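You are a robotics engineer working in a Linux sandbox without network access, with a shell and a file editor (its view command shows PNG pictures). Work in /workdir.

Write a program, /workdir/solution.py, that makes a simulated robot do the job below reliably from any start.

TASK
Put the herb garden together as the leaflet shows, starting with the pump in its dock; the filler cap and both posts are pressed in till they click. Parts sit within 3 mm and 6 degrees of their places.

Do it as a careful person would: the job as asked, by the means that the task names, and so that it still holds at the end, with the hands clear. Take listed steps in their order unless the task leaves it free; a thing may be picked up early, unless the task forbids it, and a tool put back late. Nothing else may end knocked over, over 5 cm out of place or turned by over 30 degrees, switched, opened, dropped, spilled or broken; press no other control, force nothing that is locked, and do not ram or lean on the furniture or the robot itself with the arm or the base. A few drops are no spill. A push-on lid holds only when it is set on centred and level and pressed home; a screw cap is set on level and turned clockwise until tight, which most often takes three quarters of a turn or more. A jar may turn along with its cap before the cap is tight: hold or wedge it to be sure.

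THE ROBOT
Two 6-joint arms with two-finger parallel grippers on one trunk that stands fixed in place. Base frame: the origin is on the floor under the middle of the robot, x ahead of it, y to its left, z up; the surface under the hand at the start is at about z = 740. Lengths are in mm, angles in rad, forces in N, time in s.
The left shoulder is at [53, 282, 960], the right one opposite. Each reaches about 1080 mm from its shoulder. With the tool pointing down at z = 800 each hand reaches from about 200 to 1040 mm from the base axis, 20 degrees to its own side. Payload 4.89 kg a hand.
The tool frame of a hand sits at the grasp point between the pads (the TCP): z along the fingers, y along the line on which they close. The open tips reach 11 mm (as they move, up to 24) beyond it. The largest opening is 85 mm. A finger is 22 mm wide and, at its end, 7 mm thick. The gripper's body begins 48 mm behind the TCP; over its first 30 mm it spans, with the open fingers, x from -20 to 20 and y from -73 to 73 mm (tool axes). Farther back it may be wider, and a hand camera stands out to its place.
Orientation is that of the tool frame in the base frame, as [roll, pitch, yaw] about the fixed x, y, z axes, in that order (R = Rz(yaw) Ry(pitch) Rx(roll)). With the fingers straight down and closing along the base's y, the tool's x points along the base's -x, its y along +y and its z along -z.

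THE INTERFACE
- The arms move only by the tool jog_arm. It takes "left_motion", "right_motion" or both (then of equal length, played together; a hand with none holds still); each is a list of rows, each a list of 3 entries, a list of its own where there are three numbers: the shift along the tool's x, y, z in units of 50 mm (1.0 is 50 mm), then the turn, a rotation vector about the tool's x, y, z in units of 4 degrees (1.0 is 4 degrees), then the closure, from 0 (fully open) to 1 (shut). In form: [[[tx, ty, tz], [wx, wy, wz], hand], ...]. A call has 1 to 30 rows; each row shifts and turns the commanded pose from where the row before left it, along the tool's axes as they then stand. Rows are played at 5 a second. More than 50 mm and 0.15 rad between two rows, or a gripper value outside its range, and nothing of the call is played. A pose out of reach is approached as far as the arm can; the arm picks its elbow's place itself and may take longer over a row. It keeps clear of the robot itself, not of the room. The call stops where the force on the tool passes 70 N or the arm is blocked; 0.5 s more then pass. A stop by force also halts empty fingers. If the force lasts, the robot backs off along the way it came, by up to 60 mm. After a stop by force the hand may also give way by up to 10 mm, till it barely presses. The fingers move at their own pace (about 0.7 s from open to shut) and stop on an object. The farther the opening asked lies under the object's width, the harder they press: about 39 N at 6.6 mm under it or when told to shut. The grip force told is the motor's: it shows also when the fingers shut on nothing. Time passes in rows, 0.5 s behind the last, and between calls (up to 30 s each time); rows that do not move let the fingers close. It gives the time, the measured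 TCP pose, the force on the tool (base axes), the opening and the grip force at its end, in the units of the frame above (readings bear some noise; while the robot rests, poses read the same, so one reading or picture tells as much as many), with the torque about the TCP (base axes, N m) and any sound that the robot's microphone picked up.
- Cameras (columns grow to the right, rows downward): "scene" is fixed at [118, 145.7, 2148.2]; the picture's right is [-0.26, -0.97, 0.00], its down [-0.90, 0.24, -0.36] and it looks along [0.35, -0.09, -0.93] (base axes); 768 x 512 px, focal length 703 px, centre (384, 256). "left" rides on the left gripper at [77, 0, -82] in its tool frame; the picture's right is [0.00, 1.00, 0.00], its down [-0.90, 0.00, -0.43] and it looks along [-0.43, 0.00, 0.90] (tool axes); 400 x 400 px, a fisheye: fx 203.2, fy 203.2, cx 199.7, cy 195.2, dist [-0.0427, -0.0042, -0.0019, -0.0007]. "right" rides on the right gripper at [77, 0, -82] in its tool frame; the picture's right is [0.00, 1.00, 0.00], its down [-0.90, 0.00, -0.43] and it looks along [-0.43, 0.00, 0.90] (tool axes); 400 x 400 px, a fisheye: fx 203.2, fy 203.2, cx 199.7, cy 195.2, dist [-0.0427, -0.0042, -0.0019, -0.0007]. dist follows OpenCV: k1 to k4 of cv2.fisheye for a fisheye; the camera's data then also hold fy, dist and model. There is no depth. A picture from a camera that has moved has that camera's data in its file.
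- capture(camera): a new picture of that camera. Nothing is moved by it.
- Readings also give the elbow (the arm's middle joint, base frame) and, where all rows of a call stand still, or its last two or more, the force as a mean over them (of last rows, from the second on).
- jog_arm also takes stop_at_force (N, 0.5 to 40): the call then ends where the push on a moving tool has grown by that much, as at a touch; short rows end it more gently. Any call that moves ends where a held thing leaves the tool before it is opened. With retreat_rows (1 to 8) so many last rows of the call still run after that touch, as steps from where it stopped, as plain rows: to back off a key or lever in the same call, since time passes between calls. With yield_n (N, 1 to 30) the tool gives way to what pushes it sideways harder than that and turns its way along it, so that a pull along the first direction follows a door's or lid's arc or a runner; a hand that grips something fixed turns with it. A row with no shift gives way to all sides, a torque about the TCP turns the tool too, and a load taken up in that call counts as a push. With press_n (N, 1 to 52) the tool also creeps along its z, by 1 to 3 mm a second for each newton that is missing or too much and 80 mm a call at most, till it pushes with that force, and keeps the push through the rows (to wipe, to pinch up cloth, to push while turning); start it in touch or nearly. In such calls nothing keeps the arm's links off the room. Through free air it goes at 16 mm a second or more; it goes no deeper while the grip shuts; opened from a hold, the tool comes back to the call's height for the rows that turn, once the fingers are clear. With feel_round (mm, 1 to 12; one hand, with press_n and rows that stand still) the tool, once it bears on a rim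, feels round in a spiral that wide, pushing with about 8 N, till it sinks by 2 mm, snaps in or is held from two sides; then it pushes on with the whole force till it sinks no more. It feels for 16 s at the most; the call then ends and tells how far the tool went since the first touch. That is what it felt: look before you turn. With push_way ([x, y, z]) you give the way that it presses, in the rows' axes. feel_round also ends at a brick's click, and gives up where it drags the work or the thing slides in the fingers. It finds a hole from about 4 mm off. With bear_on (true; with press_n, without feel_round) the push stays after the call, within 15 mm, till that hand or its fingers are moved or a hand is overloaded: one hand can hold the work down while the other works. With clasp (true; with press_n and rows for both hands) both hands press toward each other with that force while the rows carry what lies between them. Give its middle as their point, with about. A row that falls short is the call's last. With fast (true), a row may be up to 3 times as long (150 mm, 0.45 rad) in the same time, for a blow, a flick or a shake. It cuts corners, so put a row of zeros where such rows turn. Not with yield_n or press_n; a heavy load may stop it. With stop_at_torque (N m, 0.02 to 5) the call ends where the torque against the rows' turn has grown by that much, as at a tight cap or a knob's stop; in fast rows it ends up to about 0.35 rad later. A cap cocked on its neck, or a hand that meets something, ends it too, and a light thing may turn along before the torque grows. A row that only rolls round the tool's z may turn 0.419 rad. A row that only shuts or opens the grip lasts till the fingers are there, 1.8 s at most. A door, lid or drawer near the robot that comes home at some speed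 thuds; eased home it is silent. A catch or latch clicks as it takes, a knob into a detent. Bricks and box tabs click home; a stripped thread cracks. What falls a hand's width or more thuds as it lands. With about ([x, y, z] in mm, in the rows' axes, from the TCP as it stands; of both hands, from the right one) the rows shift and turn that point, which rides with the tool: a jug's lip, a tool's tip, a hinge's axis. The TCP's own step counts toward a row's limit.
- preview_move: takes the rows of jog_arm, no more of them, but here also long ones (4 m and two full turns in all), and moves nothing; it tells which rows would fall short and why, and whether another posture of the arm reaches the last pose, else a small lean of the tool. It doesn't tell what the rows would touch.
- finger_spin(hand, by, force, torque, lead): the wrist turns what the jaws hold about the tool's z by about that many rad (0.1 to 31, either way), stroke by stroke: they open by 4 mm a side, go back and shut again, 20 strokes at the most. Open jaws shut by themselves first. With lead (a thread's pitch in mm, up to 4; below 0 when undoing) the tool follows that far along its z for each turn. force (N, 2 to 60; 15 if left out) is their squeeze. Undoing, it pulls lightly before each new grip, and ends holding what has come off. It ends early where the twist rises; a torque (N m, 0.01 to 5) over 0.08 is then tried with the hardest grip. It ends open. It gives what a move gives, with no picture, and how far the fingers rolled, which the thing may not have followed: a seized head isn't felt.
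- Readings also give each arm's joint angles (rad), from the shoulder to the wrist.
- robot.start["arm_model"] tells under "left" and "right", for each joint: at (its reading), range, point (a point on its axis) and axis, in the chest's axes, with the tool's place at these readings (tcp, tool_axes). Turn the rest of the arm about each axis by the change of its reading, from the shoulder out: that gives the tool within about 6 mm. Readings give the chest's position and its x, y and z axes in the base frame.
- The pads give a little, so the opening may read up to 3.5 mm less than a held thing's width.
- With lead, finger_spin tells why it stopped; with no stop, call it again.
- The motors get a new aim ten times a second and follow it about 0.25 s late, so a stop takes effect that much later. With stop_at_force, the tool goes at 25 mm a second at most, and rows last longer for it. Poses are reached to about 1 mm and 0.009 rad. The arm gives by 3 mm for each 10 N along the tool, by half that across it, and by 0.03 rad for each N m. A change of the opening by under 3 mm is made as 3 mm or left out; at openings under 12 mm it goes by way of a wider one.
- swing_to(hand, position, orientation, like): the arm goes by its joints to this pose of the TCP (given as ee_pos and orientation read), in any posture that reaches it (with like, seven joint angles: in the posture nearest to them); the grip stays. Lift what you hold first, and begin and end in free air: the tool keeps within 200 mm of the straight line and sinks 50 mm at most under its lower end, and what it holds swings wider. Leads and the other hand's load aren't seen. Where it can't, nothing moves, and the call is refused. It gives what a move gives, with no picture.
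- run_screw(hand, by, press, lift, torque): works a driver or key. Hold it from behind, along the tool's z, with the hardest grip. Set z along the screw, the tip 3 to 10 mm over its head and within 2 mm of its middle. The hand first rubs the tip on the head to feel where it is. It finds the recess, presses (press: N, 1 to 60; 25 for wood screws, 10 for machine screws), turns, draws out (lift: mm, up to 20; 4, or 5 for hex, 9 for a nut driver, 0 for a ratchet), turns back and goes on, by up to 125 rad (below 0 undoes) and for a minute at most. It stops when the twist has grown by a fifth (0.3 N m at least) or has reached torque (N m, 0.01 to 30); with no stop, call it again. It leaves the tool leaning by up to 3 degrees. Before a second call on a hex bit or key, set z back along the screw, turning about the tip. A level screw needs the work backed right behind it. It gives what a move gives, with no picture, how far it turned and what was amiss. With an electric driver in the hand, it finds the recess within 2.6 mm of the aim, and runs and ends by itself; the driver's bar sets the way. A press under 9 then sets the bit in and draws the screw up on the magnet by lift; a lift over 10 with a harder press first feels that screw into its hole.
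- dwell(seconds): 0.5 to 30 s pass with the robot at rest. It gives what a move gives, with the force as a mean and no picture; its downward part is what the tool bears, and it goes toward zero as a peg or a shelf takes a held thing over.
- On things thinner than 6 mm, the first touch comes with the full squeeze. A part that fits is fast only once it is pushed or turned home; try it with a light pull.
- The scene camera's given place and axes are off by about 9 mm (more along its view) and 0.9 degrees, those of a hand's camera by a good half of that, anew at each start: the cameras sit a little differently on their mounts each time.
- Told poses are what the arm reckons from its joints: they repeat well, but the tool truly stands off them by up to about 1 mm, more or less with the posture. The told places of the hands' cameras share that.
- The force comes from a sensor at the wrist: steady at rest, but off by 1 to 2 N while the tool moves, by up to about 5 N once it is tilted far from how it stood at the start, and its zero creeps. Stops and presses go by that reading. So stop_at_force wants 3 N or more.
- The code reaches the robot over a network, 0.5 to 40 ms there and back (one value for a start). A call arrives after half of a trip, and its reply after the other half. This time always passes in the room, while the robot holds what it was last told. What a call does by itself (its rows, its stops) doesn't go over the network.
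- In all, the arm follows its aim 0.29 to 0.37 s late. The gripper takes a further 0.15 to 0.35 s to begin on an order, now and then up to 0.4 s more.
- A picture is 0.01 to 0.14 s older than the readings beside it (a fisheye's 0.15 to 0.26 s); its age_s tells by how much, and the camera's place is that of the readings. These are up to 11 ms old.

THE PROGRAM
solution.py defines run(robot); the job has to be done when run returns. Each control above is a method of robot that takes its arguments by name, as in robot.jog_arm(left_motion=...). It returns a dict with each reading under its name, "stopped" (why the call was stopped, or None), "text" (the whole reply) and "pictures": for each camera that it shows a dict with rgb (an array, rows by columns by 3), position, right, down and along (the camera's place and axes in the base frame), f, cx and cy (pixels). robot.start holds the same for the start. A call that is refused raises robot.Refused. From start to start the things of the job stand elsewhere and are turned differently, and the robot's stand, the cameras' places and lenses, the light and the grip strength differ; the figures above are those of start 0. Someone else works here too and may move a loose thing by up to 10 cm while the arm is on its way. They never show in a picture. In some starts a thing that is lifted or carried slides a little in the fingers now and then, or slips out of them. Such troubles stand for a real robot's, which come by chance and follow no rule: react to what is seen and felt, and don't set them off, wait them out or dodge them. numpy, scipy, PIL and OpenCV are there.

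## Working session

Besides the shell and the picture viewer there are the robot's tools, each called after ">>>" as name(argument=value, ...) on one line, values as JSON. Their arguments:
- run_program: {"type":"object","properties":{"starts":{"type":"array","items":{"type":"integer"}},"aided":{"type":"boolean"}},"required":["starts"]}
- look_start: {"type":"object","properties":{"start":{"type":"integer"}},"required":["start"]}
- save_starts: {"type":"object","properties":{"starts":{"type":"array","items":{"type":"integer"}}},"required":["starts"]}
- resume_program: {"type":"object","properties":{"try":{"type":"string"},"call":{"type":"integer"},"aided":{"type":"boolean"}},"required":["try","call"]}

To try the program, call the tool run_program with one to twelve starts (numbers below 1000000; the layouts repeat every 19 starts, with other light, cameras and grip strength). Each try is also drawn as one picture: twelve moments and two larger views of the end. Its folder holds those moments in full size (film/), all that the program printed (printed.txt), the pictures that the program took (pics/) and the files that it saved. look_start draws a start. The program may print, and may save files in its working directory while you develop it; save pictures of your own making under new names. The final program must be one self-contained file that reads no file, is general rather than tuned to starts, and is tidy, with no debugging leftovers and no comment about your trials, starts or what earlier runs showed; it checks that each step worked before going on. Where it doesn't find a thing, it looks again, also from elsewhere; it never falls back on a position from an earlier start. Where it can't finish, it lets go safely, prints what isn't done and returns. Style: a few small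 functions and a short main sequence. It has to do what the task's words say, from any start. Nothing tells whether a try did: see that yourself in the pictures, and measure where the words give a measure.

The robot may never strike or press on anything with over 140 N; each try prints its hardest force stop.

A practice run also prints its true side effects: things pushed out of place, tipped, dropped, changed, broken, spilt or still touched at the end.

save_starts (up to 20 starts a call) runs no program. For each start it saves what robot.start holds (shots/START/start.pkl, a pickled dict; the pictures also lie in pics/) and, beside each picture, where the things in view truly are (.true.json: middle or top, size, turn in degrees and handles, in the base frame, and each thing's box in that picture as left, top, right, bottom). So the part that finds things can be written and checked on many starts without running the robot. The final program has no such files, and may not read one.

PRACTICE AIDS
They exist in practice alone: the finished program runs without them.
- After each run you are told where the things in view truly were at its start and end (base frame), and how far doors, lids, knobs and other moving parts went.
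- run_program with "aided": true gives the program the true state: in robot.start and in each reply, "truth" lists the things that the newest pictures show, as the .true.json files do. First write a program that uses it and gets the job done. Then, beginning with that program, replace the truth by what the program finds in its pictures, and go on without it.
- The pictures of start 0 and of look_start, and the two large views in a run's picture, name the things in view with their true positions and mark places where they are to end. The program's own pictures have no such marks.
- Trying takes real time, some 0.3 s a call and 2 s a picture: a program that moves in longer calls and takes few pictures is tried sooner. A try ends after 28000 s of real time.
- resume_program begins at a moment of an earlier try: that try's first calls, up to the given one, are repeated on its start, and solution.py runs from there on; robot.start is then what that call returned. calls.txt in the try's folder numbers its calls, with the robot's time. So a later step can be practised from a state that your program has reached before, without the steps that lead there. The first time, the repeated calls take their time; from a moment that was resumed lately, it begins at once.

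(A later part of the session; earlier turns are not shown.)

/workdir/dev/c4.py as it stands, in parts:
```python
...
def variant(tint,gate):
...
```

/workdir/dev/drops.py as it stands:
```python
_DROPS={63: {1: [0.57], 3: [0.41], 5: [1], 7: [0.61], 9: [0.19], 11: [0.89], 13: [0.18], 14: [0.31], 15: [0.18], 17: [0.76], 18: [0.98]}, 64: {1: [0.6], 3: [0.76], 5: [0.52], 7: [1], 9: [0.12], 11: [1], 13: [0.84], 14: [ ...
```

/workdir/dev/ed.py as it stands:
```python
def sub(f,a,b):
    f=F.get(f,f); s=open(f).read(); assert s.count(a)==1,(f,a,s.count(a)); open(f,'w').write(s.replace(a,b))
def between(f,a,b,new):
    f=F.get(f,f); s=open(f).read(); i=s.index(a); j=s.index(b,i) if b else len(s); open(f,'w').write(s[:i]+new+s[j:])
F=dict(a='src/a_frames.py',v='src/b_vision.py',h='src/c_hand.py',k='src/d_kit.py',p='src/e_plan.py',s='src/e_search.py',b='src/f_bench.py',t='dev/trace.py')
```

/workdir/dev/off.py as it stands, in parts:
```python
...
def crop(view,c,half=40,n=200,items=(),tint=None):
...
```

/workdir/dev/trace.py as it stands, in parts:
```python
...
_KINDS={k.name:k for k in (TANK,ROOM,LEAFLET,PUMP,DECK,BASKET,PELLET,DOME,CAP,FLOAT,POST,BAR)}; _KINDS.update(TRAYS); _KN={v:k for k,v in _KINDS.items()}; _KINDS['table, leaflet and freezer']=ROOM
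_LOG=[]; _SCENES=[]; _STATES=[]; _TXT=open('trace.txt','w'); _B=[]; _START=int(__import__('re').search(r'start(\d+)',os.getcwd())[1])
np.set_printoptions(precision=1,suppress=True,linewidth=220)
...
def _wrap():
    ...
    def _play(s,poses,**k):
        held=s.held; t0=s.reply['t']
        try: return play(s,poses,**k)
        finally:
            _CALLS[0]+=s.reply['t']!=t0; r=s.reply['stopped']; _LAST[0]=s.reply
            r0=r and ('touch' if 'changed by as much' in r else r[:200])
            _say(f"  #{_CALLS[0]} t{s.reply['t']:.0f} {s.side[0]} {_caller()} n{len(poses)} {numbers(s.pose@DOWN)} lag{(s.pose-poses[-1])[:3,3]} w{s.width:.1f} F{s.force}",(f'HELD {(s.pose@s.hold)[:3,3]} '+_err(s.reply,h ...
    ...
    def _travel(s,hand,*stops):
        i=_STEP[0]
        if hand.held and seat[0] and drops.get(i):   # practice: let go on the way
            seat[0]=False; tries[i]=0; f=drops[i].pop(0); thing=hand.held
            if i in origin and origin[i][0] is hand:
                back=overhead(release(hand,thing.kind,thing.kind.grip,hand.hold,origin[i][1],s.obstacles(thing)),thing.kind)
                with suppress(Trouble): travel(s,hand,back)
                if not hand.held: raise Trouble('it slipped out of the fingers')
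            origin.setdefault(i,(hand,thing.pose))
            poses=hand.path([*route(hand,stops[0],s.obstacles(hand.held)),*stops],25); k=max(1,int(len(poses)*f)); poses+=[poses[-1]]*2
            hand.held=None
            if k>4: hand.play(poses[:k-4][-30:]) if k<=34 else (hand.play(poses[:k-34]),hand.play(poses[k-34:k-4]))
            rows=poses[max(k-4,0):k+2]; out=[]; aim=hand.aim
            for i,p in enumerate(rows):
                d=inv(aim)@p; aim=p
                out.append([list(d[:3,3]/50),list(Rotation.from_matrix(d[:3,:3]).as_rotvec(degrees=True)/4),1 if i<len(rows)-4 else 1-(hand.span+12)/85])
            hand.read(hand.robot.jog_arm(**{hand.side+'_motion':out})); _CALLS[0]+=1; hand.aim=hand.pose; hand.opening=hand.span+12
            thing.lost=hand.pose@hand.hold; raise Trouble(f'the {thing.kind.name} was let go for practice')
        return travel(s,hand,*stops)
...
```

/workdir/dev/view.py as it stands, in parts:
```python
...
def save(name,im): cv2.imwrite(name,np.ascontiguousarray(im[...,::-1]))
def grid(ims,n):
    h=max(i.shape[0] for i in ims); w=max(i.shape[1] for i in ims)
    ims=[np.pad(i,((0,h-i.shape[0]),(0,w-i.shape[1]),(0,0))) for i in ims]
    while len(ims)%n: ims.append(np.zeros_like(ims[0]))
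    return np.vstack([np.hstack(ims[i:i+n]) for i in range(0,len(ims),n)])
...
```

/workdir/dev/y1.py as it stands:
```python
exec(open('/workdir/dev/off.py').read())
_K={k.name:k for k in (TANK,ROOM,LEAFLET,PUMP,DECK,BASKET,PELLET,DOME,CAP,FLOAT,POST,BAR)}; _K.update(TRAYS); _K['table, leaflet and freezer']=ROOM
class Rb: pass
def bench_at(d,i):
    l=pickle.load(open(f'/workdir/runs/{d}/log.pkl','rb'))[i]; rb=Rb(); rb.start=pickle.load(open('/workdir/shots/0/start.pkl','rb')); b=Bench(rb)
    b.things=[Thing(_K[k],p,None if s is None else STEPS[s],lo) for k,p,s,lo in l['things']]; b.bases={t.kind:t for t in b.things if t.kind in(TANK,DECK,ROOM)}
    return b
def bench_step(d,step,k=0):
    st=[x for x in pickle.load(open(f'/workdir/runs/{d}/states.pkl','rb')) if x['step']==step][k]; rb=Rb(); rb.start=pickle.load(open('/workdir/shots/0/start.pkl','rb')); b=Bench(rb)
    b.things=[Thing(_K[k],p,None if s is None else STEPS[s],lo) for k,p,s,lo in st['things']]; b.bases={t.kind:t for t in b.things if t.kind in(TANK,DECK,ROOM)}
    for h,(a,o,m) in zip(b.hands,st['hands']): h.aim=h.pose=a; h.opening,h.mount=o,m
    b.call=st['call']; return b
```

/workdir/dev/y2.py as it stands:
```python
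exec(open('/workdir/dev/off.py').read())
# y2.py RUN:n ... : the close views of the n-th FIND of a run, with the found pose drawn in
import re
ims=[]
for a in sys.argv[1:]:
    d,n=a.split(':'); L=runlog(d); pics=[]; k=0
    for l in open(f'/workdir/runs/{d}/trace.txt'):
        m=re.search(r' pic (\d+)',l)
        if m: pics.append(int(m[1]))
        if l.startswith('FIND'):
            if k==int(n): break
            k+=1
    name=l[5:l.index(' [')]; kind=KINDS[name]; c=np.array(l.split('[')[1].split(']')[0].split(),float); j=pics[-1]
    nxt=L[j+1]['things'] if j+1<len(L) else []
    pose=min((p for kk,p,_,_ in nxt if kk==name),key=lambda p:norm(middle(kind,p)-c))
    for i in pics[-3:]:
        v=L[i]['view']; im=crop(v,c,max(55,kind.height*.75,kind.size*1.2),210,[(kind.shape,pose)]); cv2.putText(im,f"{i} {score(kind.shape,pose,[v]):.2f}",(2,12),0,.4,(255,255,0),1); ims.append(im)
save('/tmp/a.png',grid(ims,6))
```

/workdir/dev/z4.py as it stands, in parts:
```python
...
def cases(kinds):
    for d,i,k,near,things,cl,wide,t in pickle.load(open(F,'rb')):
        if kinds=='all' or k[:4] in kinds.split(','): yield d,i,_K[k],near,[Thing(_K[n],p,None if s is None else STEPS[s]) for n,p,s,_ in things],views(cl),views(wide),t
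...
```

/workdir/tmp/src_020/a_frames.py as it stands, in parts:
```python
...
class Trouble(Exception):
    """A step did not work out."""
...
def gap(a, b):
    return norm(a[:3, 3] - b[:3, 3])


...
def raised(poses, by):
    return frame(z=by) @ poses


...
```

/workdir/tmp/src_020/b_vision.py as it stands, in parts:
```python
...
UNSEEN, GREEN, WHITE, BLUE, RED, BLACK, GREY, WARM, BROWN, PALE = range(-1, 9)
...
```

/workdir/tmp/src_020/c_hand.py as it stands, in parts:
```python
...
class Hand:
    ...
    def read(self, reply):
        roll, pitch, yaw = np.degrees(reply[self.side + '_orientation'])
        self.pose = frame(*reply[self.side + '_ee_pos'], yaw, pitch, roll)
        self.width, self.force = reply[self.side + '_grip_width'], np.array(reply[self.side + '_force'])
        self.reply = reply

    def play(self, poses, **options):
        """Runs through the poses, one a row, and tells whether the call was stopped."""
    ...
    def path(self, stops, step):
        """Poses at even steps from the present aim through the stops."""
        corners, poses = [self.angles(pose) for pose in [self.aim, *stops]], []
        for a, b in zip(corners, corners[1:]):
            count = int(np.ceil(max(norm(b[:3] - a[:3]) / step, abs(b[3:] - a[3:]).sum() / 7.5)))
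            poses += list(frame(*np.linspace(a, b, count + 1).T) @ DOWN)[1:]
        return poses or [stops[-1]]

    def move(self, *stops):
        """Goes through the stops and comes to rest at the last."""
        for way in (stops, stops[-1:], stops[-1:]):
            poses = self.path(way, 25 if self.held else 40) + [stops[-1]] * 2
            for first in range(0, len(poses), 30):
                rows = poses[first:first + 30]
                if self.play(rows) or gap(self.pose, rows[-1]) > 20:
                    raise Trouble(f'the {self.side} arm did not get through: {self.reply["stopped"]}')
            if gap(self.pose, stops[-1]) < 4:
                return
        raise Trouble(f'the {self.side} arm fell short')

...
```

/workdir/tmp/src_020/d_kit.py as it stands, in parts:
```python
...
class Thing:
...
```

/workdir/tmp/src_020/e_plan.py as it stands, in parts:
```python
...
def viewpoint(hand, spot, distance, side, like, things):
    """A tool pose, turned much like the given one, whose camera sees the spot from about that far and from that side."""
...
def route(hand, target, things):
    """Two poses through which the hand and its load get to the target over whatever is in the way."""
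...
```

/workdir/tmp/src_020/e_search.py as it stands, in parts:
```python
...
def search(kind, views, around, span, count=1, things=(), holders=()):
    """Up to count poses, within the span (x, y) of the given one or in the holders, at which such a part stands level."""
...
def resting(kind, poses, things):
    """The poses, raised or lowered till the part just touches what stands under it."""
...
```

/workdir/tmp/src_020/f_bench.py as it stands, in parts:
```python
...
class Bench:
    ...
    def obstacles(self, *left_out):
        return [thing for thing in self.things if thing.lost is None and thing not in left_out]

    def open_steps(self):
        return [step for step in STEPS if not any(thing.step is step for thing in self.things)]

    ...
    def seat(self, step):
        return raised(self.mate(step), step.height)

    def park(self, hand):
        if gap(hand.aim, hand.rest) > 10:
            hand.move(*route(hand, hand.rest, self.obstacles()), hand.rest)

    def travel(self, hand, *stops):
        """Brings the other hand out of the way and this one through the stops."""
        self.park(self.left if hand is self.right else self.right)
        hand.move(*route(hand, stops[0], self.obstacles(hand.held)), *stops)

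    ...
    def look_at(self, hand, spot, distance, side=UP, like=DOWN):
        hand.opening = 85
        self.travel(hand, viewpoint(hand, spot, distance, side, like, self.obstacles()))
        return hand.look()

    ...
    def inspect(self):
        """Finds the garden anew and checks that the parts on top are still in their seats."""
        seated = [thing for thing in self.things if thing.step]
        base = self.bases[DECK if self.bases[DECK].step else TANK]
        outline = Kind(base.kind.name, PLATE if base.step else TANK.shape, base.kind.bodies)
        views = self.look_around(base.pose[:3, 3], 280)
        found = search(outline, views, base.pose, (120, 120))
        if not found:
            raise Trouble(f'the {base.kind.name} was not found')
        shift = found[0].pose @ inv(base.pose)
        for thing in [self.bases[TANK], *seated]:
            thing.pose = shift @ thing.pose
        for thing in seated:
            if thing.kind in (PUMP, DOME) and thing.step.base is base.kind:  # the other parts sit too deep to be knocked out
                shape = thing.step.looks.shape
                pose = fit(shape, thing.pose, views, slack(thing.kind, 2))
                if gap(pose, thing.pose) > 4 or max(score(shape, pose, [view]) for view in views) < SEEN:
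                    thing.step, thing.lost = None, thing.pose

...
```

```bash
cd /workdir; python dev/dr.py 020_start63 020_start64 020_start65 020_start66 020_start67 | cut -c1-1500
```

```text
== 020_start63
1 deck: l20w12 
   DROP !tank was not found; !tank was not found; !tank was not found; hh F0(deck 889,110,824 0° m0.87 e1/0°) l20w12 OK
3 basket: r30w38 
   DROP hh F1(bask 927,-322,768 0° m1.00 e1/0°) !basket is not where it was; hh F2(bask 838,-254,768 0° m0.99 e0/0°) r30w38 OK
5 basket: r20w38 
   DROP hh F3(bask 917,-96,800 0° m0.99 e1/0°) OK
7 pellet: r30w27 
   DROP hh F4(pell 893,-230,756 82° m1.00 e1/84°) r60w27 hh F5(pell 748,-83,768 5° m0.80 e2/0°) r30w27 OK
8 pellet: !pellet is not where it was; hh F6(pell 865,-308,756 81° m0.99 e2/84°) r50w27 hh F7(pell 749,-12,768 7° m0.79 e3/0°) r20w27 OK
9 pellet: r20w27 
   DROP hh F8(pell 933,-354,755 81° m1.00 e2/84°) FREE True !no hand could bring the pellet to its seat; hh F9(pell 928,-346,755 80° m1.00 e2/84°) r50w27 !pellet slipped out of the fingers; hh F10(pell 861,-312,756 80° m1.00 e2/84°) r80w27 hh F11(pell 750,-86,752 83° m0.71 e2/84°) r60w27 hh F12(pell 748,-84,768 0° m0.80 e1/0°) r20w27 !pellet slipped out of the fingers; hh F13(pell 758,-81,750 88° m0.69 e2/84°) r60w27 hh F14(pell 748,-83,767 0° m0.89 e0/0°) r20w27 OK
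10 dome: r30w45 !dome does not go home; hhhhhh F15(dome 925,79,838 20° m0.81 e1/19°) l20w45 OK
11 dome: r30w45 !Traceback (most recent call last): !OPEN [11, 12, 13, 14, 15, 16, 17, 18] !real 1935.2215003967285 cpu 561.89864482
== 020_start64
1 deck: l10w12 
   DROP hh F0(deck 788,5,823 0° m0.86 e1/0°) l10w12 OK
3 basket: r0w38 
   DROP hh F1(bask 790,-150,836 0° m0.86 e2/0°) r0w38 OK
5 basket: r0w38 
   DROP hhhhhhhh F2(bask 907,-353,765 93° m0.62 e3/91°) r50w38 OK
7 pellet: r10w27 
   DROP hh F3(pell 818,-84,808 0° m1.03 e1/0°) OK
9 pellet: r0w27 
   DROP hh F4(pell 890,-492,755 88° m0.99 e3/84°) r90w54 hh F5(pell 649,-182,758 65° m0.68 e6/84°) r60w27 hh F6(pell 648,-207,761 56° m0.70 e9/84°) r0w27 hhhhhh F7(pell 664,-182,749 83° m0.62 e4/84°) l90w54 !pellet slipped out of the fingers; hhhhhhhhhh F8(pell 644,-141,766 48° m0.55 e20/84°) !fingers met something beside the pellet; hhhhhh F9(pell 650,-154,759 104° m0.57 e8/84°) r40w27 hh F10(pell 631,-186,751 83° m0.61 e4/84°) r60w27 hh F11(pell 646,-186,767 6° m0.72 e3/0°) r10w27 OK
11 dome: r10w45 
   DROP hh F12(dome 818,-85,832 0° m0.91 e1/0°) OK
13 dome: r10w45 !Traceback (most recent call last): !OPEN [13, 14, 15, 16, 17, 18] !real 2136.2922644615173 cpu 690.78820202
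== 020_start65
1 deck: l0w12 
   DROP hh F0(deck 825,185,801 25° m0.91 e1/25°) !deck slipped out of the fingers; hh F1(deck 799,198,790 33° m0.81 e1/32°) l10w12 OK
3 basket: r20w38 
   DROP hh F2(bask 719,-222,768 97° m0.69 e4/90°) r60w38 OK
5 basket: r10w38 
   DROP hh F3(bask 869,-97,801 0° m0.95 e0/0°) OK
7 pellet: r20w27 
   DROP hh F4(pell 821,-198,764 78° m0.68 e3/78°) r50w27 hh F5(pell 696,56,767 0° m1.00 e1/0°) l10w27 OK
9 pellet: r10w27 
   DROP hh F6(pell 822,-185,762 121° m0.63 e10/84°) FREE False !no hand could bring the pellet to its seat; hh F7(pell 815,-190,754 84° m0.66 e7/84°) FREE True !no hand could bring the pellet to its seat; hh F8(pell 835,-186,761 125° m0.70 e9/84°) FREE False !no hand could bring the pellet to its seat; hhhh F9(pell 836,-187,764 119° m0.70 e12/84°) FREE False !no hand could bring the pellet to its seat; hhhhhh F10(pell 835,-186,762 114° m0.67 e11/84°) FREE False !no hand could bring the pellet to its seat; !SKIP;
11 dome: r20w45 
   DROP hh F11(dome 833,-160,830 0° m0.83 e1/0°) r20w45 OK
14 filler: l20w18 
   DROP hh F12(fill 821,115,824 0° m0.81 e1/0°) l20w18 OK
15 float: l0w14 
   DROP hh F13(floa 810,86,807 0° m0.86 e2/0°) OK
17 post: l10w16 
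   DROP hh F14(post 938,421,825 6° m0.65) l20w16 !post does not go into its seat; hh F15(post 1036,412,756 96° m0.91) l130w16 hh F16(post 696,-84,749 90° m0.93) r50w16 OK
18 light: !light bar slipped out of the fingers; hh F17(ligh 809,377,752 0° m1.05 e1/0°) FREE True !no hand could bring the light bar to its seat; hh F18(ligh 807,348,751 0° m1.05 e1/0°) l30w40 
   DROP hh F19(ligh 912,216,757 0° m0.80 e3/177°) l40w40 OK !OPEN [] !real 2397.582750558853 cpu 759.519851208
== 020_start66
1 deck: l0w12 
   DROP hh F0(deck 750,207,760 0° m1.00 e0/0°) l10w12 OK
3 basket: r0w38 
   DROP hh F1(bask 767,-175,836 0° m0.85 e1/0°) r0w38 OK
5 basket: r0w38 
   DROP hh F2(bask 885,-291,768 0° m1.00 e1/0°) r0w38 OK
7 pellet: r10w27 
   DROP hh F3(pell 702,-216,764 167° m0.66 e19/84°) FREE True !no hand could bring the pellet to its seat; hh F4(pell 704,-216,764 162° m0.64 e17/84°) r10w27 OK
9 pellet: r120w27 hh F5(pell 632,-161,751 85° m0.98 e3/84°) r60w27 hh F6(pell 647,-135,767 0° m1.05 e1/0°) r10w27 
   DROP hh F7(pell 665,-108,751 87° m0.95 e3/84°) r50w27 hh F8(pell 646,-135,767 0° m1.05 e1/0°) r10w27 OK
11 dome: r10w45 
   DROP hh F9(dome 818,-40,835 0° m0.97 e3/13°) r0w45 !dome does not go home; hhhh F10(dome 822,-28,835 18° m0.89 e2/19°) r20w45 OK
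13 dome: r20w45 
   DROP hh F11(dome 847,-370,765 90° m0.95 e1/90°) r50w45 OK
14 filler: l20w18 
   DROP hh F12(fill 752,-119,824 0° m0.73 e1/0°) r0w18 OK
15 float: l0w14 
   DROP hhhhhhhh F13(floa 781,31,826 99° m0.71 e5/85°) FREE True !no hand could bring the float stick to its seat; hh F14(floa 783,31,822 86° m0.81 e2/85°) FREE True !no hand could bring the float stick to its seat; hh F15(floa 779,30,822 85° m0.86 e2/85°) FREE True !no hand could bring the float stick to its seat; hh F16(floa 779,30,822 85° m0.85 e1/85°) FREE True !no hand could bring the float stick to its seat; hh F17(floa 780,24,822 85° m0.80 e2/85°) FREE True !no hand could bring the float stick to its seat; !SKIP;
16 post: !post is not where it was; hh F18(post 812,389,824 0° m0.61) l30w16 OK
17 post: l0w16 
   DROP hh F19(post 923,168,760 91° m0.86) l60w16 OK
18 light: l30w40 
   DROP hhhhhhh F20(ligh 793,158,770 90° m0.51 e2/93°) FREE False !no hand could bring the light bar to its seat; hhhhhh F21(ligh 793,158,771 90° m0.47 e2/93°) FREE False !no hand could bring the light bar to its seat; hhhhhh F22(ligh 793,158,769 90° m0.47 e1/93°) FREE False !no hand could bring the light bar to its seat; hhhhhh F23(ligh 793,158,769 90° m0.47 e1/93°) FREE False !no hand could bring the light bar to its seat; hhhhhh F24(ligh 793,158,770 90° m0.47 e2/93°) FREE False !no hand could bring the light bar to its seat; !SKIP; !OPEN [] !real 3523.7480857372284 cpu 1505.2358189
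== 020_start67
1 deck: l0w12 
   DROP hh F0(deck 816,256,760 0° m1.00 e1/0°) l10w12 OK
3 basket: r20w38 
   DROP hh F1(bask 857,-19,834 0° m0.83 e4/0°) r20w38 OK
5 basket: !basket is not where it was; hh F2(bask 922,-238,768 0° m0.98 e1/0°) r10w38 
   DROP hh F3(bask 867,-98,800 0° m0.95 e1/0°) OK
7 pellet: r20w27 
   DROP hh F4(pell 824,-224,767 117° m0.82 e6/98°) r110w27 hh F5(pell 692,-85,751 85° m0.80 e2/84°) r60w27 hh F6(pell 697,-84,767 0° m0.94 e1/0°) r20w27 OK
9 pellet: r10w27 
   DROP hh F7(pell 866,-97,807 0° m1.05 e1/0°) OK
11 dome: r20w45 
   DROP hh F8(dome 849,-196,760 0° m0.91 e7/29°) r20w45 !dome does not go home; hh F9(dome 861,5,836 20° m0.89 e2/20°) r20w45 OK
13 dome: r20w45 
   DROP hh F10(dome 897,-311,766 90° m0.89 e1/90°) r60w45 OK
14 filler: l20w18 
   DROP hh F11(fill 808,-115,824 0° m0.91 e2/21°) r0w18 OK
15 float: l10w14 
   DROP hh F12(floa 829,394,798 0° m0.79 e2/0°) l0w14 OK
17 post: l10w16 
   DROP hh F13(post 937,439,824 0° m0.79) l10w16 OK
18 light: l30w40 
   DROP hh F14(ligh 803,376,752 0° m0.98 e1/0°) FREE True !no hand could bring the light bar to its seat; hh F15(ligh 800,348,751 0° m1.04 e1/0°) l30w40 OK !OPEN [] !real 2057.2540175914764 cpu 575.06102050
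```

```bash
cd /workdir && python dev/dr.py 020_start68 | cut -c1-1300 | head -24; ls -la runs/020_start68 | head -20; df -h /workdir | tail -1
```

```text
== 020_start68
1 deck: l0w12 
   DROP !tank was not found; !tank was not found; !tank was not found; !tank was not found; !tank was not found; !tank was not found; !tank was not found; !tank was not found; !tank was not found; !tank was not found; !tank was not found; !tank was not found; !tank was not found; !tank was not found; !tank was not found; !tank was not found; !tank was not found; !tank was not found; !tank was not found; !tank was not found; !tank was not found; !tank was not found; !tank was not found; !tank was not found; !tank was not found; !tank was not found; !tank was not found; !tank was not found; !tank was not found; !tank was not found; !tank was not found; !tank was not found; !tank was not found; !tank was not found; !tank was not found; !tank was not found; !tank was not found; !tank was not found; !tank was not found; !tank was not found; !tank was not found; !tank was not found; !tank was not found; !tank was not found; !tank was not found; !tank was not found; !tank was not found; !tank was not found; !tank was not found; !tank was not found; !tank was not found; !tank was not found; !tank was not found; !tank was not found; !tank was not found; !tank was not found; !tank was not found; !tank was not found; !tank was not found; !tank was not found; !tank was not found; !tank was n
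3 basket: r0w38 
   DROP hh F1(bask 766,64,800 0° m0.95 e1/0°) OK
5 basket: r0w38 
   DROP hh F2(bask 770,-19,842 126° m0.63 e31/48°) !fingers did not get the basket; hhhhhhhhhh F3(bask 770,-19,842 127° m0.68 e30/48°) FREE True !no hand could bring the basket to its seat; hh F4(bask 775,-32,828 46° m0.60 e13/48°) !fingers did not get the basket; hh F5(bask 771,-18,842 123° m0.60 e31/47°) r60w38 !basket does not sit right; hhhhhhhhhhhh F6(bask 768,-46,801 0° m0.60 e27/180°) OK
7 pellet: r10w27 
   DROP hh F7(pell 766,65,807 0° m1.05 e1/0°) OK
9 pellet: !seat of the pellet does not show; r0w27 
   DROP hh F8(pell 750,-267,772 0° m1.05 e1/0°) r0w27 !pellet does not go into its seat; hh F9(pell 749,-266,772 0° m1.05 e1/0°) r0w27 !pellet does not go into its seat; hh F10(pell 751,-265,772 0° m1.05 e1/0°) r0w27 !pellet does not go into its seat; hh F11(pell 753,-265,772 0° m1.05 e2/0°) r0w27 !pellet does not go into its seat; hh F12(pell 752,-264,772 0° m1.06 e1/0°) r0w27 !pellet does not go into its seat; !SKIP;
11 dome: r20w45 
   DROP hhhhhh !right arm did not get through: None; hhhhhhhhhhh F13(dome 481,60,764 97° m0.44 e302/0°) !fingers did not get the dome; hhhhhh !dome was not found; hhhhhhhhh !dome was not found; hhhhhhhhh !dome was not found; !SKIP;
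14 filler: l10w18 
   DROP hh F14(fill 668,320,755 0° m0.73 e1/0°) l0w18 OK
15 float: l0w14 
   DROP hh F15(floa 709,136,807 0° m0.74 e1/0°) OK
17 post: l0w16 
   DROP hh F16(post 817,396,826 0° m0.66) l0w16 OK
18 light: l20w40 
   DROP !left arm fell short; !left arm fell short; !right arm did not get through: None; !left arm did not get through: stopped in row 3 (left hand): ; !deck was not found; !SKIP; !left arm did not get through: stopped in row 3 (left hand): ; !left arm fell short; !left arm did not get through: stopped in row 3 (left hand): ; !deck was not found; !deck was not found; !right arm did not get through: stopped in row 22 (right hand; !right arm fell short; !right arm fell short; !right arm fell short; !right arm fell short; !right arm fell short; !deck was not found; h !right arm did not get through: stopped in row 22 (right hand; hhhhhhhhhhhh F17(dome 799,128,755 92° m0.52 e190/178°) hhhhhhh !left arm fell short; !deck was not found; !deck was not found; !deck was not found; !deck was not found; !deck was not found; !deck was not found; !deck was not found; !deck was not found; !deck was not found; !deck was not found; !deck was not found; !deck was not found; !deck was not found; !deck was not found; !deck was not found; !deck was not found; !deck was not found; !deck was not found; !deck was not found; !deck was not found; !deck was not found; !deck was not found; !deck was not found; !deck was not found; !deck was not found; !deck was not found; !deck was not found; !deck was not
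total 1614464
drwxr-xr-x  4 agent agent       4096 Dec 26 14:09 .
drwxr-xr-x 75 agent agent       4096 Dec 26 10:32 ..
-rw-r--r--  1 agent agent     237919 Jan  1  1970 calls.txt
drwxr-xr-x  2 agent agent       4096 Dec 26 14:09 film
-rw-r--r--  1 agent agent    1548589 Jan  1  1970 film.png
-rw-r--r--  1 agent agent 1649990657 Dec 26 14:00 log.pkl
drwxr-xr-x  2 agent agent     266240 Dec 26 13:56 pics
-rw-r--r--  1 agent agent          0 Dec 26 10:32 printed.txt
-rw-r--r--  1 agent agent      78815 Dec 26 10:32 solution.py
-rw-r--r--  1 agent agent    1050273 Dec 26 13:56 trace.txt
/dev/vda        252G   12G   70G  14% /
```

```bash
cd /workdir && rm runs/020_start68/log.pkl; cat dev/mk.sh; grep -n "STEP 18" runs/020_start68/trace.txt | head; n=$(grep -n "STEP 18" runs/020_start68/trace.txt | head -1 | cut -d: -f1); sed -n "$n,$((n+62))p" runs/020_start68/trace.txt | cut -c1-260
```

```text
#!/bin/bash
# dev/mk.sh final | dev/mk.sh [steps to go on after a resumed one] ; practice drops come from dev/drops.py
cd /workdir; python - "$@" <<'Q'
import glob,sys
s='\n'.join(open(f).read() for f in sorted(glob.glob('src/*.py')))
if 'final' not in sys.argv: s=s.replace('] < 8:','] < 8+999*(_START in _DROPS):')
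if 'final' not in sys.argv: s+=open('dev/trace.py').read()+f'_MORE={(sys.argv[1:] or [0])[0]}\n'+open('dev/drops.py').read()
open('solution.py','w').write(s); compile(s,'s','exec'); print(len(s.split('\n')),'lines')
Q
2454:STEP 18 light bar at call 2006
STEP 18 light bar at call 2006
  #2007 t5925 l overview/park/move n17 [ 371.   399.4 1081.2   -0.3   -0.     0.1] lag[ 1.  -0.6  1.2] w26.4 F[-1.   1.6  0.5]   
  #2009 t5931 l look_at/travel/move n24 [ 698.6    3.6 1073.6 -149.3   -0.4   -0.1] lag[ 0.4  1.  -0.8] w84.8 F[-1.2  1.6  0.9]   
  #2010 pic 622
LOCATE light bar mate [766.7  36.5 800.  -89.5] moved [-0.1 -0.6  0.   0.   0.   0. ] m0.73 
  #2011 t5938 l look_at/travel/move n29 [791.  437.  889.5  -3.   -9.9   0.1] lag[ 0.5  0.5 -0. ] w84.8 F[-1.3  1.4  1.3]   
  #2012 pic 623
LOCATE light bar part [700.  446.1 745.   -3.1] moved [-1.2 -0.2  1.   0.1 -0.1 -0.1] m0.98 true-est [ 2.   0.9 -1. ] tilt 0 yaw 0.1
  #2013 t5941 l take/travel/move n9 [696.6 447.3 795.5  -2.9 -20.1  -0.1] lag[ 0.6  0.9 -0.2] w49.6 F[-0.6  2.5  1.2]   
  #2014 t5943 l bring/take/creep n8 [696.8 447.3 774.4  -2.9 -20.1  -0.1] lag[0.8 1.  0.6] w49.6 F[-0.8  2.2  1.9]   
  #2015 t5945 l bring/take/grip n1 [696.9 447.3 773.9  -3.1 -20.2  -0.1] lag[ 0.6  0.7 -0.1] w40.0 F[-0.9  2.2  1.3]   
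  #2016 t5947 l bring/take/move n7 [696.7 447.2 879.9  -3.1 -20.2  -0.1] lag[ 0.3  0.4 -0.1] w40.0 F[-1.   2.5 -0.2] HELD [699.8 447.  851. ] true-est [ 1.2  0.  -1. ] tilt 0 yaw 0.1  
TAKE light bar w40 left pitch 20 plan 38
  #2017 t5952 l install/bring/put n23 [ 757.1   87.  1060.6  -79.3  -19.9    0. ] lag[-1.4 -0.5 -1.3] w40.0 F[-1.5  2.7 -1.2]   
TROUBLE install the light bar was let go for practice
Looking again, as the light bar was let go for practice.
  #2019 t5956 l run/let_go/grip n1 [ 765.7   39.8 1021.4  -89.5  -19.8    0.1] lag[0. 0. 0.] w62.4 F[-0.8  2.   0.4]   
  #2020 t5957 l run/let_go/move n4 [ 765.6   39.9 1081.4  -89.5  -19.8    0.1] lag[-0.1  0.1  0. ] w62.4 F[-1.1  2.1 -0.4]   
  #2021 t5960 l look_at/travel/move n8 [742.5  87.3 986.2 -90.7 -10.    2.6] lag[ 3.7 -0.3 13.2] w86.8 F[ 4.2  0.9 25.2]   
  #2022 t5961 l look_at/travel/move n3 [742.2  87.4 986.1 -90.7  -9.8   2.5] lag[ 3.4 -0.2 13.1] w86.8 F[11.2 -0.1 45.5]   
  #2023 t5963 l look_at/travel/move n3 [741.6  87.3 985.7 -90.6 -10.2   2.4] lag[ 2.8 -0.3 12.7] w86.8 F[17.9 -0.7 66.9]   
TROUBLE inspect the left arm fell short
Looking again, as the left arm fell short.
  #2024 t5963 l run/let_go/grip n1 [741.5  87.3 985.7 -90.6 -10.2   2.4] lag[-0.1 -0.  -0. ] w86.8 F[17.6 -0.5 66.6]   
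  #2025 t5965 l run/let_go/move n4 [ 737.8   88.6 1006.6  -88.8  -10.5   -5.3] lag[ -3.8   1.3 -39.1] w85.2 F[-1.4  1.5  0. ]   
  #2026 t5967 l look_at/travel/move n7 [741.4  57.  986.4 -89.8  -0.    1.7] lag[2.6 0.2 7.2] w85.6 F[ 2.6  4.6 14.8]   
  #2027 t5968 l look_at/travel/move n3 [740.5  57.  986.7 -89.9   0.1   1.4] lag[1.7 0.2 7.5] w85.6 F[ 5.9  4.6 25. ]   
  #2028 t5970 l look_at/travel/move n3 [741.   57.  986.4 -89.9  -0.1   1.2] lag[2.2 0.2 7.2] w86.0 F[11.1  4.9 36.5]   
TROUBLE inspect the left arm fell short
Looking again, as the left arm fell short.
  #2029 t5970 l run/let_go/grip n1 [741.4  57.1 986.3 -89.9  -0.1   1.2] lag[ 0.4  0.1 -0.1] w86.0 F[11.1  5.1 36.6]   
  #2030 t5972 l run/let_go/move n4 [ 737.9   56.4 1024.4  -90.4   -0.1   -3.2] lag[ -3.2  -0.6 -22. ] w85.2 F[-1.7  2.   0.3]   
  #2031 t5979 l look_at/travel/move n30 [841.2 192.5 938.8  60.   20.   -0. ] lag[ 0.4 -0.2 -0.3] w85.2 F[-1.5  1.8 -0.1]   
  #2032 pic 624
  #2033 t5983 l look_at/travel/move n19 [694.5  30.6 973.   -0.  -10.3   0. ] lag[ 0.4 -0.3 -0. ] w85.2 F[-1.3  2.1  1.3]   
  #2034 pic 625
  #2035 t5988 l look_at/travel/move n22 [759.8  21.8 979.5 120.   -0.2  -0. ] lag[-0.2 -0.9  0.3] w85.2 F[-2.6  1.8  0.7]   
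  #2036 pic 626
INSPECT [745.   37.3 740.  -90. ] lost ['light bar']
  #2037 t5996 l overview/park/move n23 [ 369.9  399.6 1079.9   -0.    -0.1   -0.2] lag[-0.1 -0.4 -0.1] w85.2 F[-1.5  1.8  0.4]   
LEADS 21 [array([787.8,  -8.3]), array([793.4, 115.3]), array([792.9, 152.6])]
  #2039 t6001 r look_at/travel/move n23 [784.1  10.5 935.7 -90.3   0.4  -0.1] lag[-0.7 -0.6  4.2] w86.4 F[-6.8  3.7  9.5]   
  #2040 t6002 r look_at/travel/move n3 [784.6  10.9 935.2 -89.7  -0.   -0.4] lag[-0.2 -0.2  3.7] w86.4 F[-9.2  0.9 17.3]   
  #2041 pic 627
  #2042 t6008 r look_at/travel/move n22 [786.1 -13.6 942.9  28.8 -10.3  -0.5] lag[ 1.5  0.3 -2.4] w85.6 F[-2.1  5.2 11.3]   HEARD thud
  #2043 pic 628
  #2044 t6012 r look_at/travel/move n19 [ 858.3 -133.1  947.   -58.     9.8    2. ] lag[ 2.7  0.5 24.9] w86.0 F[-9.9  1.2 54.3]   
TROUBLE find the right arm did not get through: None
Looking again, as the right arm did not get through: None.
  #2045 t6013 r run/let_go/grip n1 [ 858.2 -133.1  947.   -58.1    9.8    2. ] lag[-0.1  0.  -0. ] w86.4 F[-9.7  1.1 54.4]   
  #2046 t6014 r run/let_go/move n4 [ 858.8 -131.9  976.3  -59.    10.    -0.2] lag[  0.5   1.2 -30.7] w85.2 F[-3.6  3.1  1.3]   HEARD thud
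  #2047 t6020 r travel/park/move n22 [ 369.4 -400.  1078.4   -0.1   -0.3    0.1] lag[-0.6  0.  -1.6] w85.2 F[-4.3  3.6  1.9]   
  #2048 t6025 l look_at/travel/move n21 [840.2 193.  938.7  59.9  20.    0. ] lag[-0.2 -0.2 -0.4] w85.2 F[-1.5  2.   0.4]   
  #2049 pic 629
  #2050 t6030 l look_at/travel/move n23 [696.6  53.  987.8 -29.6 -10.5  -2.2] lag[-0.8 -4.5 14.8] w86.8 F[-4.7 -4.3 29.5]   
  #2051 t6031 l look_at/travel/move n3 [696.9  54.2 987.6 -29.7 -10.5  -2.1] lag[-0.5 -3.3 14.6] w86.8 F[ -4.6 -13.1  54.9]   
  #2052 t6032 l look_at/travel/move n3 [698.1  55.  987.4 -29.6 -10.3  -3.1] lag[ 0.7 -2.5 14.4] w86.4 F[-2.5  3.6  4.5]  STOP stopped in row 3 (left hand): the force on the tool passed its limit at 79 N (the readings are from after the stop); the commanded po
TROUBLE inspect the left arm did not get through: stopped in row 3 (left hand): the force on the tool passed its limit at 79 N (the readings are from after the stop); the commanded pose is now the measured one
Looking again, as the left arm did not get through: stopped in row 3 (left hand): the force on the tool passed its limit at 79 N (the readings are from after the stop); the commanded pose is now the measured one.
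  #2053 t6033 l run/let_go/grip n1 [698.7  55.2 988.2 -29.9 -10.7  -2. ] lag[0.6 0.2 0.8] w86.4 F[-2.4  2.5  5.7]   
  #2054 t6035 l run/let_go/move n4 [ 698.    54.3 1046.4  -29.9  -10.7   -1.6] lag[-0.3 -0.8 -1.2] w85.2 F[-0.9  2.3  0. ]   
  #2055 t6038 l look_at/travel/move n14 [738.2  87.5 972.9 -90.1  -9.1   0.7] lag[-0.1 -0.6 -0.1] w85.2 F[-1.2  2.2  0.2]   
  #2056 pic 630
```

```bash
cd /workdir && export OMP_NUM_THREADS=1 && python - <<'E'
exec(open('dev/ed.py').read())
sub('b',"""    def open_steps(self):""",'''    def hazards(self, *left_out):
        """The obstacles, and the lost things where they may have come to rest: on a seat, or under where they were lost."""
        things, maybe = self.obstacles(*left_out), []
        for thing in self.things:
            if thing.lost is not None:
                seats = [self.seat(step) for step in self.open_steps() if step.kind is thing.kind is not None and self.before]
                maybe += [Thing(thing.kind, raised(pose, 25)) for pose in [*seats, *resting(thing.kind, thing.lost[None], things)]]
        return things + maybe

    def open_steps(self):''')
sub('b',"seats = [self.seat(step) for step in self.open_steps() if step.kind is thing.kind is not None and self.before]","seats = [self.seat(step) for step in self.open_steps()[:1] if step.kind is thing.kind]")
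sub('b',"hand.move(*route(hand, hand.rest, self.obstacles()), hand.rest)","hand.move(*route(hand, hand.rest, self.hazards()), hand.rest)")
sub('b',"route(hand, stops[0], self.obstacles(hand.held))","route(hand, stops[0], self.hazards(hand.held))")
sub('b',"viewpoint(hand, spot, distance, side, like, self.obstacles())","viewpoint(hand, spot, distance, side, like, self.hazards())")
sub('b',"""        found = search(outline, views, base.pose, (120, 120))
        if not found:
            raise Trouble(f'the {base.kind.name} was not found')
        shift = found[0].pose @ inv(base.pose)
""","""        found = search(outline, views, base.pose, (120, 120), holders=[base.pose])
        if not found:
            if any(thing.kind.size > 100 for thing in self.things if thing.lost is not None):
                return  # a large part may be covering it
            raise Trouble(f'the {base.kind.name} was not found')
        shift = found[0].pose @ inv(base.pose)
""")
sub('h',"""                if self.play(rows) or gap(self.pose, rows[-1]) > 20:
                    raise Trouble(f'the {self.side} arm did not get through: {self.reply["stopped"]}')""",
"""                if self.play(rows) or gap(self.pose, rows[-1]) > 20 or norm(self.force) > 14:
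                    raise Trouble(f'the {self.side} arm did not get through')""")
sub('t',"        held=s.held; t0=s.reply['t']\n","        held=s.held; t0=s.reply['t']\n        if _START in _DROPS and time.time()-_T0>_CAP: raise KeyboardInterrupt\n")
sub('t',"_LOG=[]; _SCENES","_T0=time.time(); _CAP=2400; _LOG=[]; _SCENES")
sub('t',"""            if k>4: hand.play(poses[:k-4][-30:]) if k<=34 else (hand.play(poses[:k-34]),hand.play(poses[k-34:k-4]))
            rows=poses[max(k-4,0):k+2]; out=[]; aim=hand.aim
""","""            if k>4: hand.play(poses[:k-4][-30:]) if k<=34 else (hand.play(poses[:k-34]),hand.play(poses[k-34:k-4]))
            if k>4: hand.play([poses[k-5]]*2)
            rows=poses[max(k-4,0):k+2]; out=[]; aim=hand.aim
""")
E
sed -i "s/8+999\*(_START in _DROPS)/8+4*(_START in _DROPS)/" dev/mk.sh
for r in 015 016 018 019 020; do cat runs/${r}_start{?,??,???}/trace.txt 2>/dev/null | grep -v xxx | grep -E '/move ' | grep -v 'STOP' | sed -E 's/.* F\[([^]]*)\].*/\1/' | awk '{f=sqrt($1*$1+$2*$2+$3*$3); h[f<6?0:f<8?6:f<10?8:f<12?10:f<14?12:14]++} END{for(k in h) printf "%s:%d ",k,h[k]; print ""}'; done; grep -B3 -A3 Traceback runs/020_start6[34]/trace.txt | cut -c1-220
```

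```text
0:1310 
0:2972 
0:1988 6:3 
0:1511 
0:6834 6:1240 8:3 10:1 12:2 14:50 
runs/020_start63/trace.txt-  #831 t2711 r bring/take/move n7 [ 826.3 -445.2  879.5  -10.1  -30.1    0. ] lag[ 0.   0.2 -0.5] w40.8 F[-1.  -1.1 -0.9] HELD [ 830.8 -446.   844.4] true-est [ 0.2 -0.   0.1] tilt 0  
runs/020_start63/trace.txt-TAKE dome w45 right pitch 30 plan 39
runs/020_start63/trace.txt-  #832 t2714 r install/bring/put n16 [ 850.  -323.9  924.5    8.7  -30.3   -0.3] lag[ -41.9 -215.    -0.9] w0.0 F[-0.8 -0.8 -1.3]  STOP stopped in row 8 (right hand): the held thing left the to
runs/020_start63/trace.txt:Traceback (most recent call last):
runs/020_start63/trace.txt-  File "solution.py", line 1453, in run
runs/020_start63/trace.txt-    try: _run(robot)
runs/020_start63/trace.txt-         ~~~~^^^^^^^
--
runs/020_start64/trace.txt-  #813 t2720 r bring/take/move n7 [ 877.  -530.4  880.2  -70.   -10.1   -0. ] lag[-0.5 -0.1  0.2] w42.5 F[ 0.2 -1.9 -0.3] HELD [ 877.6 -532.2  846.6] true-est [ 0.4  1.2 -0.1] tilt 0  
runs/020_start64/trace.txt-TAKE dome w45 right pitch 10 plan 25
runs/020_start64/trace.txt-  #814 t2722 r install/bring/put n14 [ 851.4 -386.3  898.4   -8.9  -10.3   -0.2] lag[ 15.4 -82.4  -0.5] w11.5 F[-0.2 -2.4  0.8]  STOP stopped in row 10 (right hand): the held thing left the too
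runs/020_start64/trace.txt:Traceback (most recent call last):
runs/020_start64/trace.txt-  File "solution.py", line 1453, in run
runs/020_start64/trace.txt-    try: _run(robot)
runs/020_start64/trace.txt-         ~~~~^^^^^^^
```

```bash
cd /workdir && export OMP_NUM_THREADS=1 && python -W ignore dev/y2.py 020_start64:5 020_start64:6 020_start64:7 020_start64:10 020_start65:6 020_start65:7 020_start66:3 020_start63:5 020_start64:2 020_start65:2 020_start66:14 020_start66:20
```

```text
(no output)
```

View /tmp/a.png

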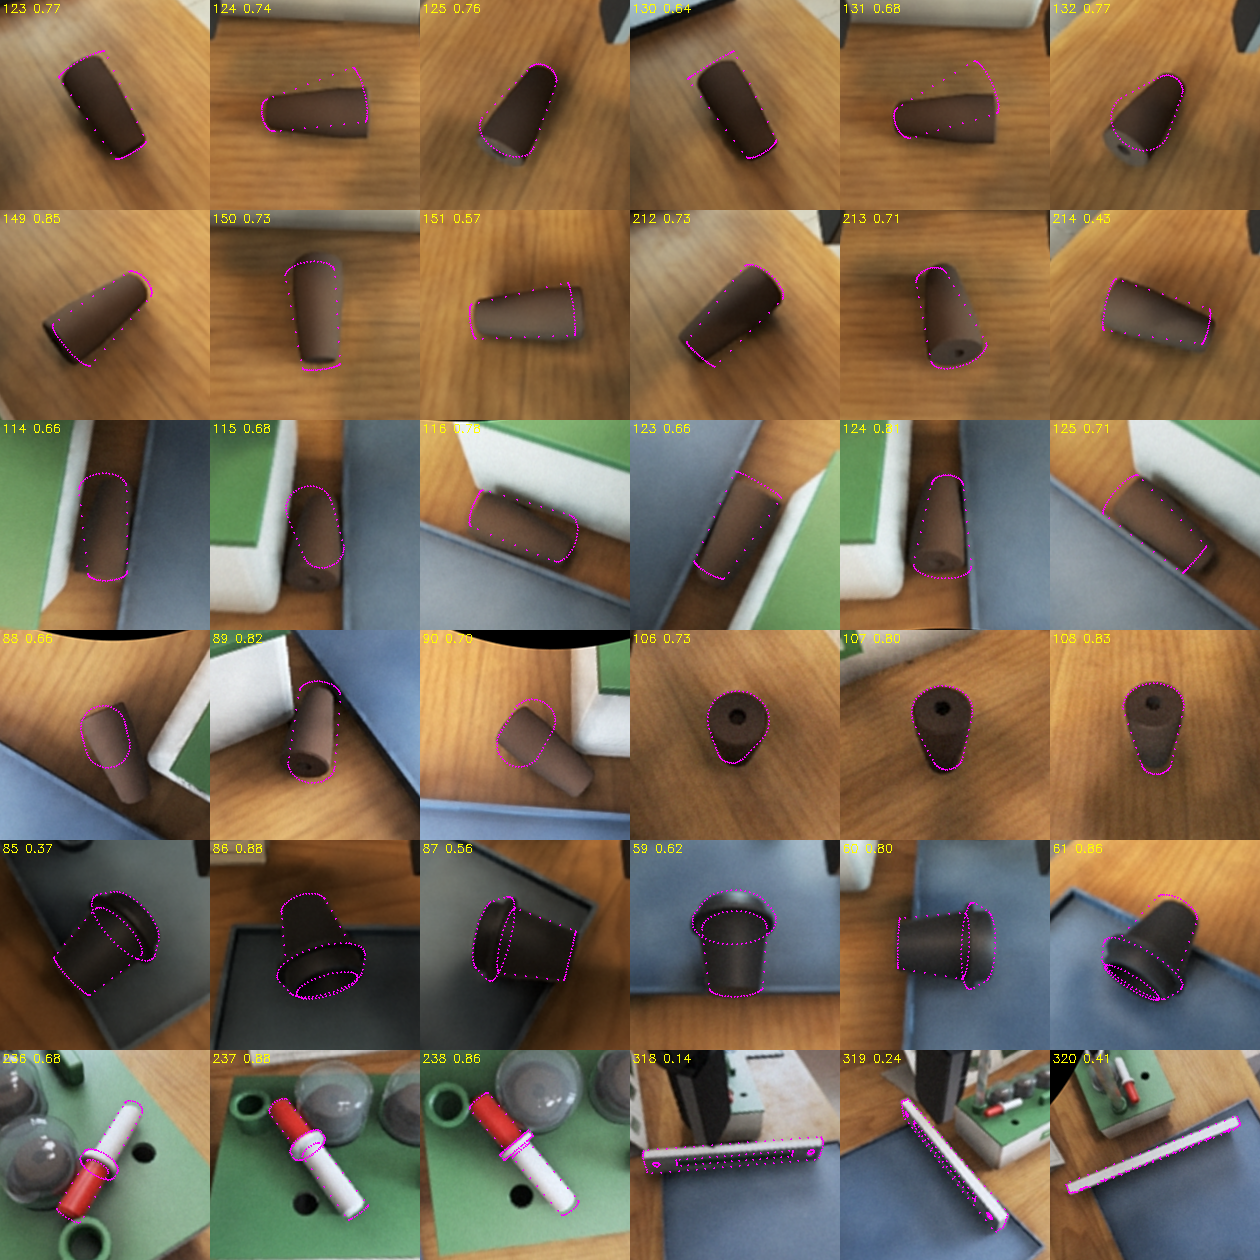

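```bash
cd /workdir && export OMP_NUM_THREADS=1 && python -W ignore dev/z4.py make && cat > /tmp/s.py <<'E'
import sys; A=sys.argv[1:]; sys.argv=['x','none']; __name__='z'
exec(open('/workdir/dev/z4.py').read())
if os.path.exists('/tmp/variant.py'): exec(open('/tmp/variant.py').read())
ims=[]
for d,i,kind,near,o,vs,wide,t in cases('pell'):
    if f'{d}:{i}' not in A: continue
    for v in vs: ims.append(crop(v,t['centre'],45,200))
    for v in vs:
        im=crop(v,t['centre'],45,200,tint=(BROWN,1.3,110)); g=crop(type('V',(),dict(camera=v.camera,pixels=v.pixels,tints=v.passes))(),t['centre'],45,200,tint=(BROWN,255,0)) if 0 else None; ims.append(im)
save('/tmp/a.png',grid(ims,6))
E
python -W ignore /tmp/s.py 020_start64:123 020_start64:149 020_start64:212 020_start65:114 020_start66:88 020_start63:106
```

```text
Counter({'pump': 70, 'pellet': 47, 'dome': 24, 'basket': 19, 'float stick': 15, 'light bar': 8, 'deck': 7, 'filler cap': 4})
```

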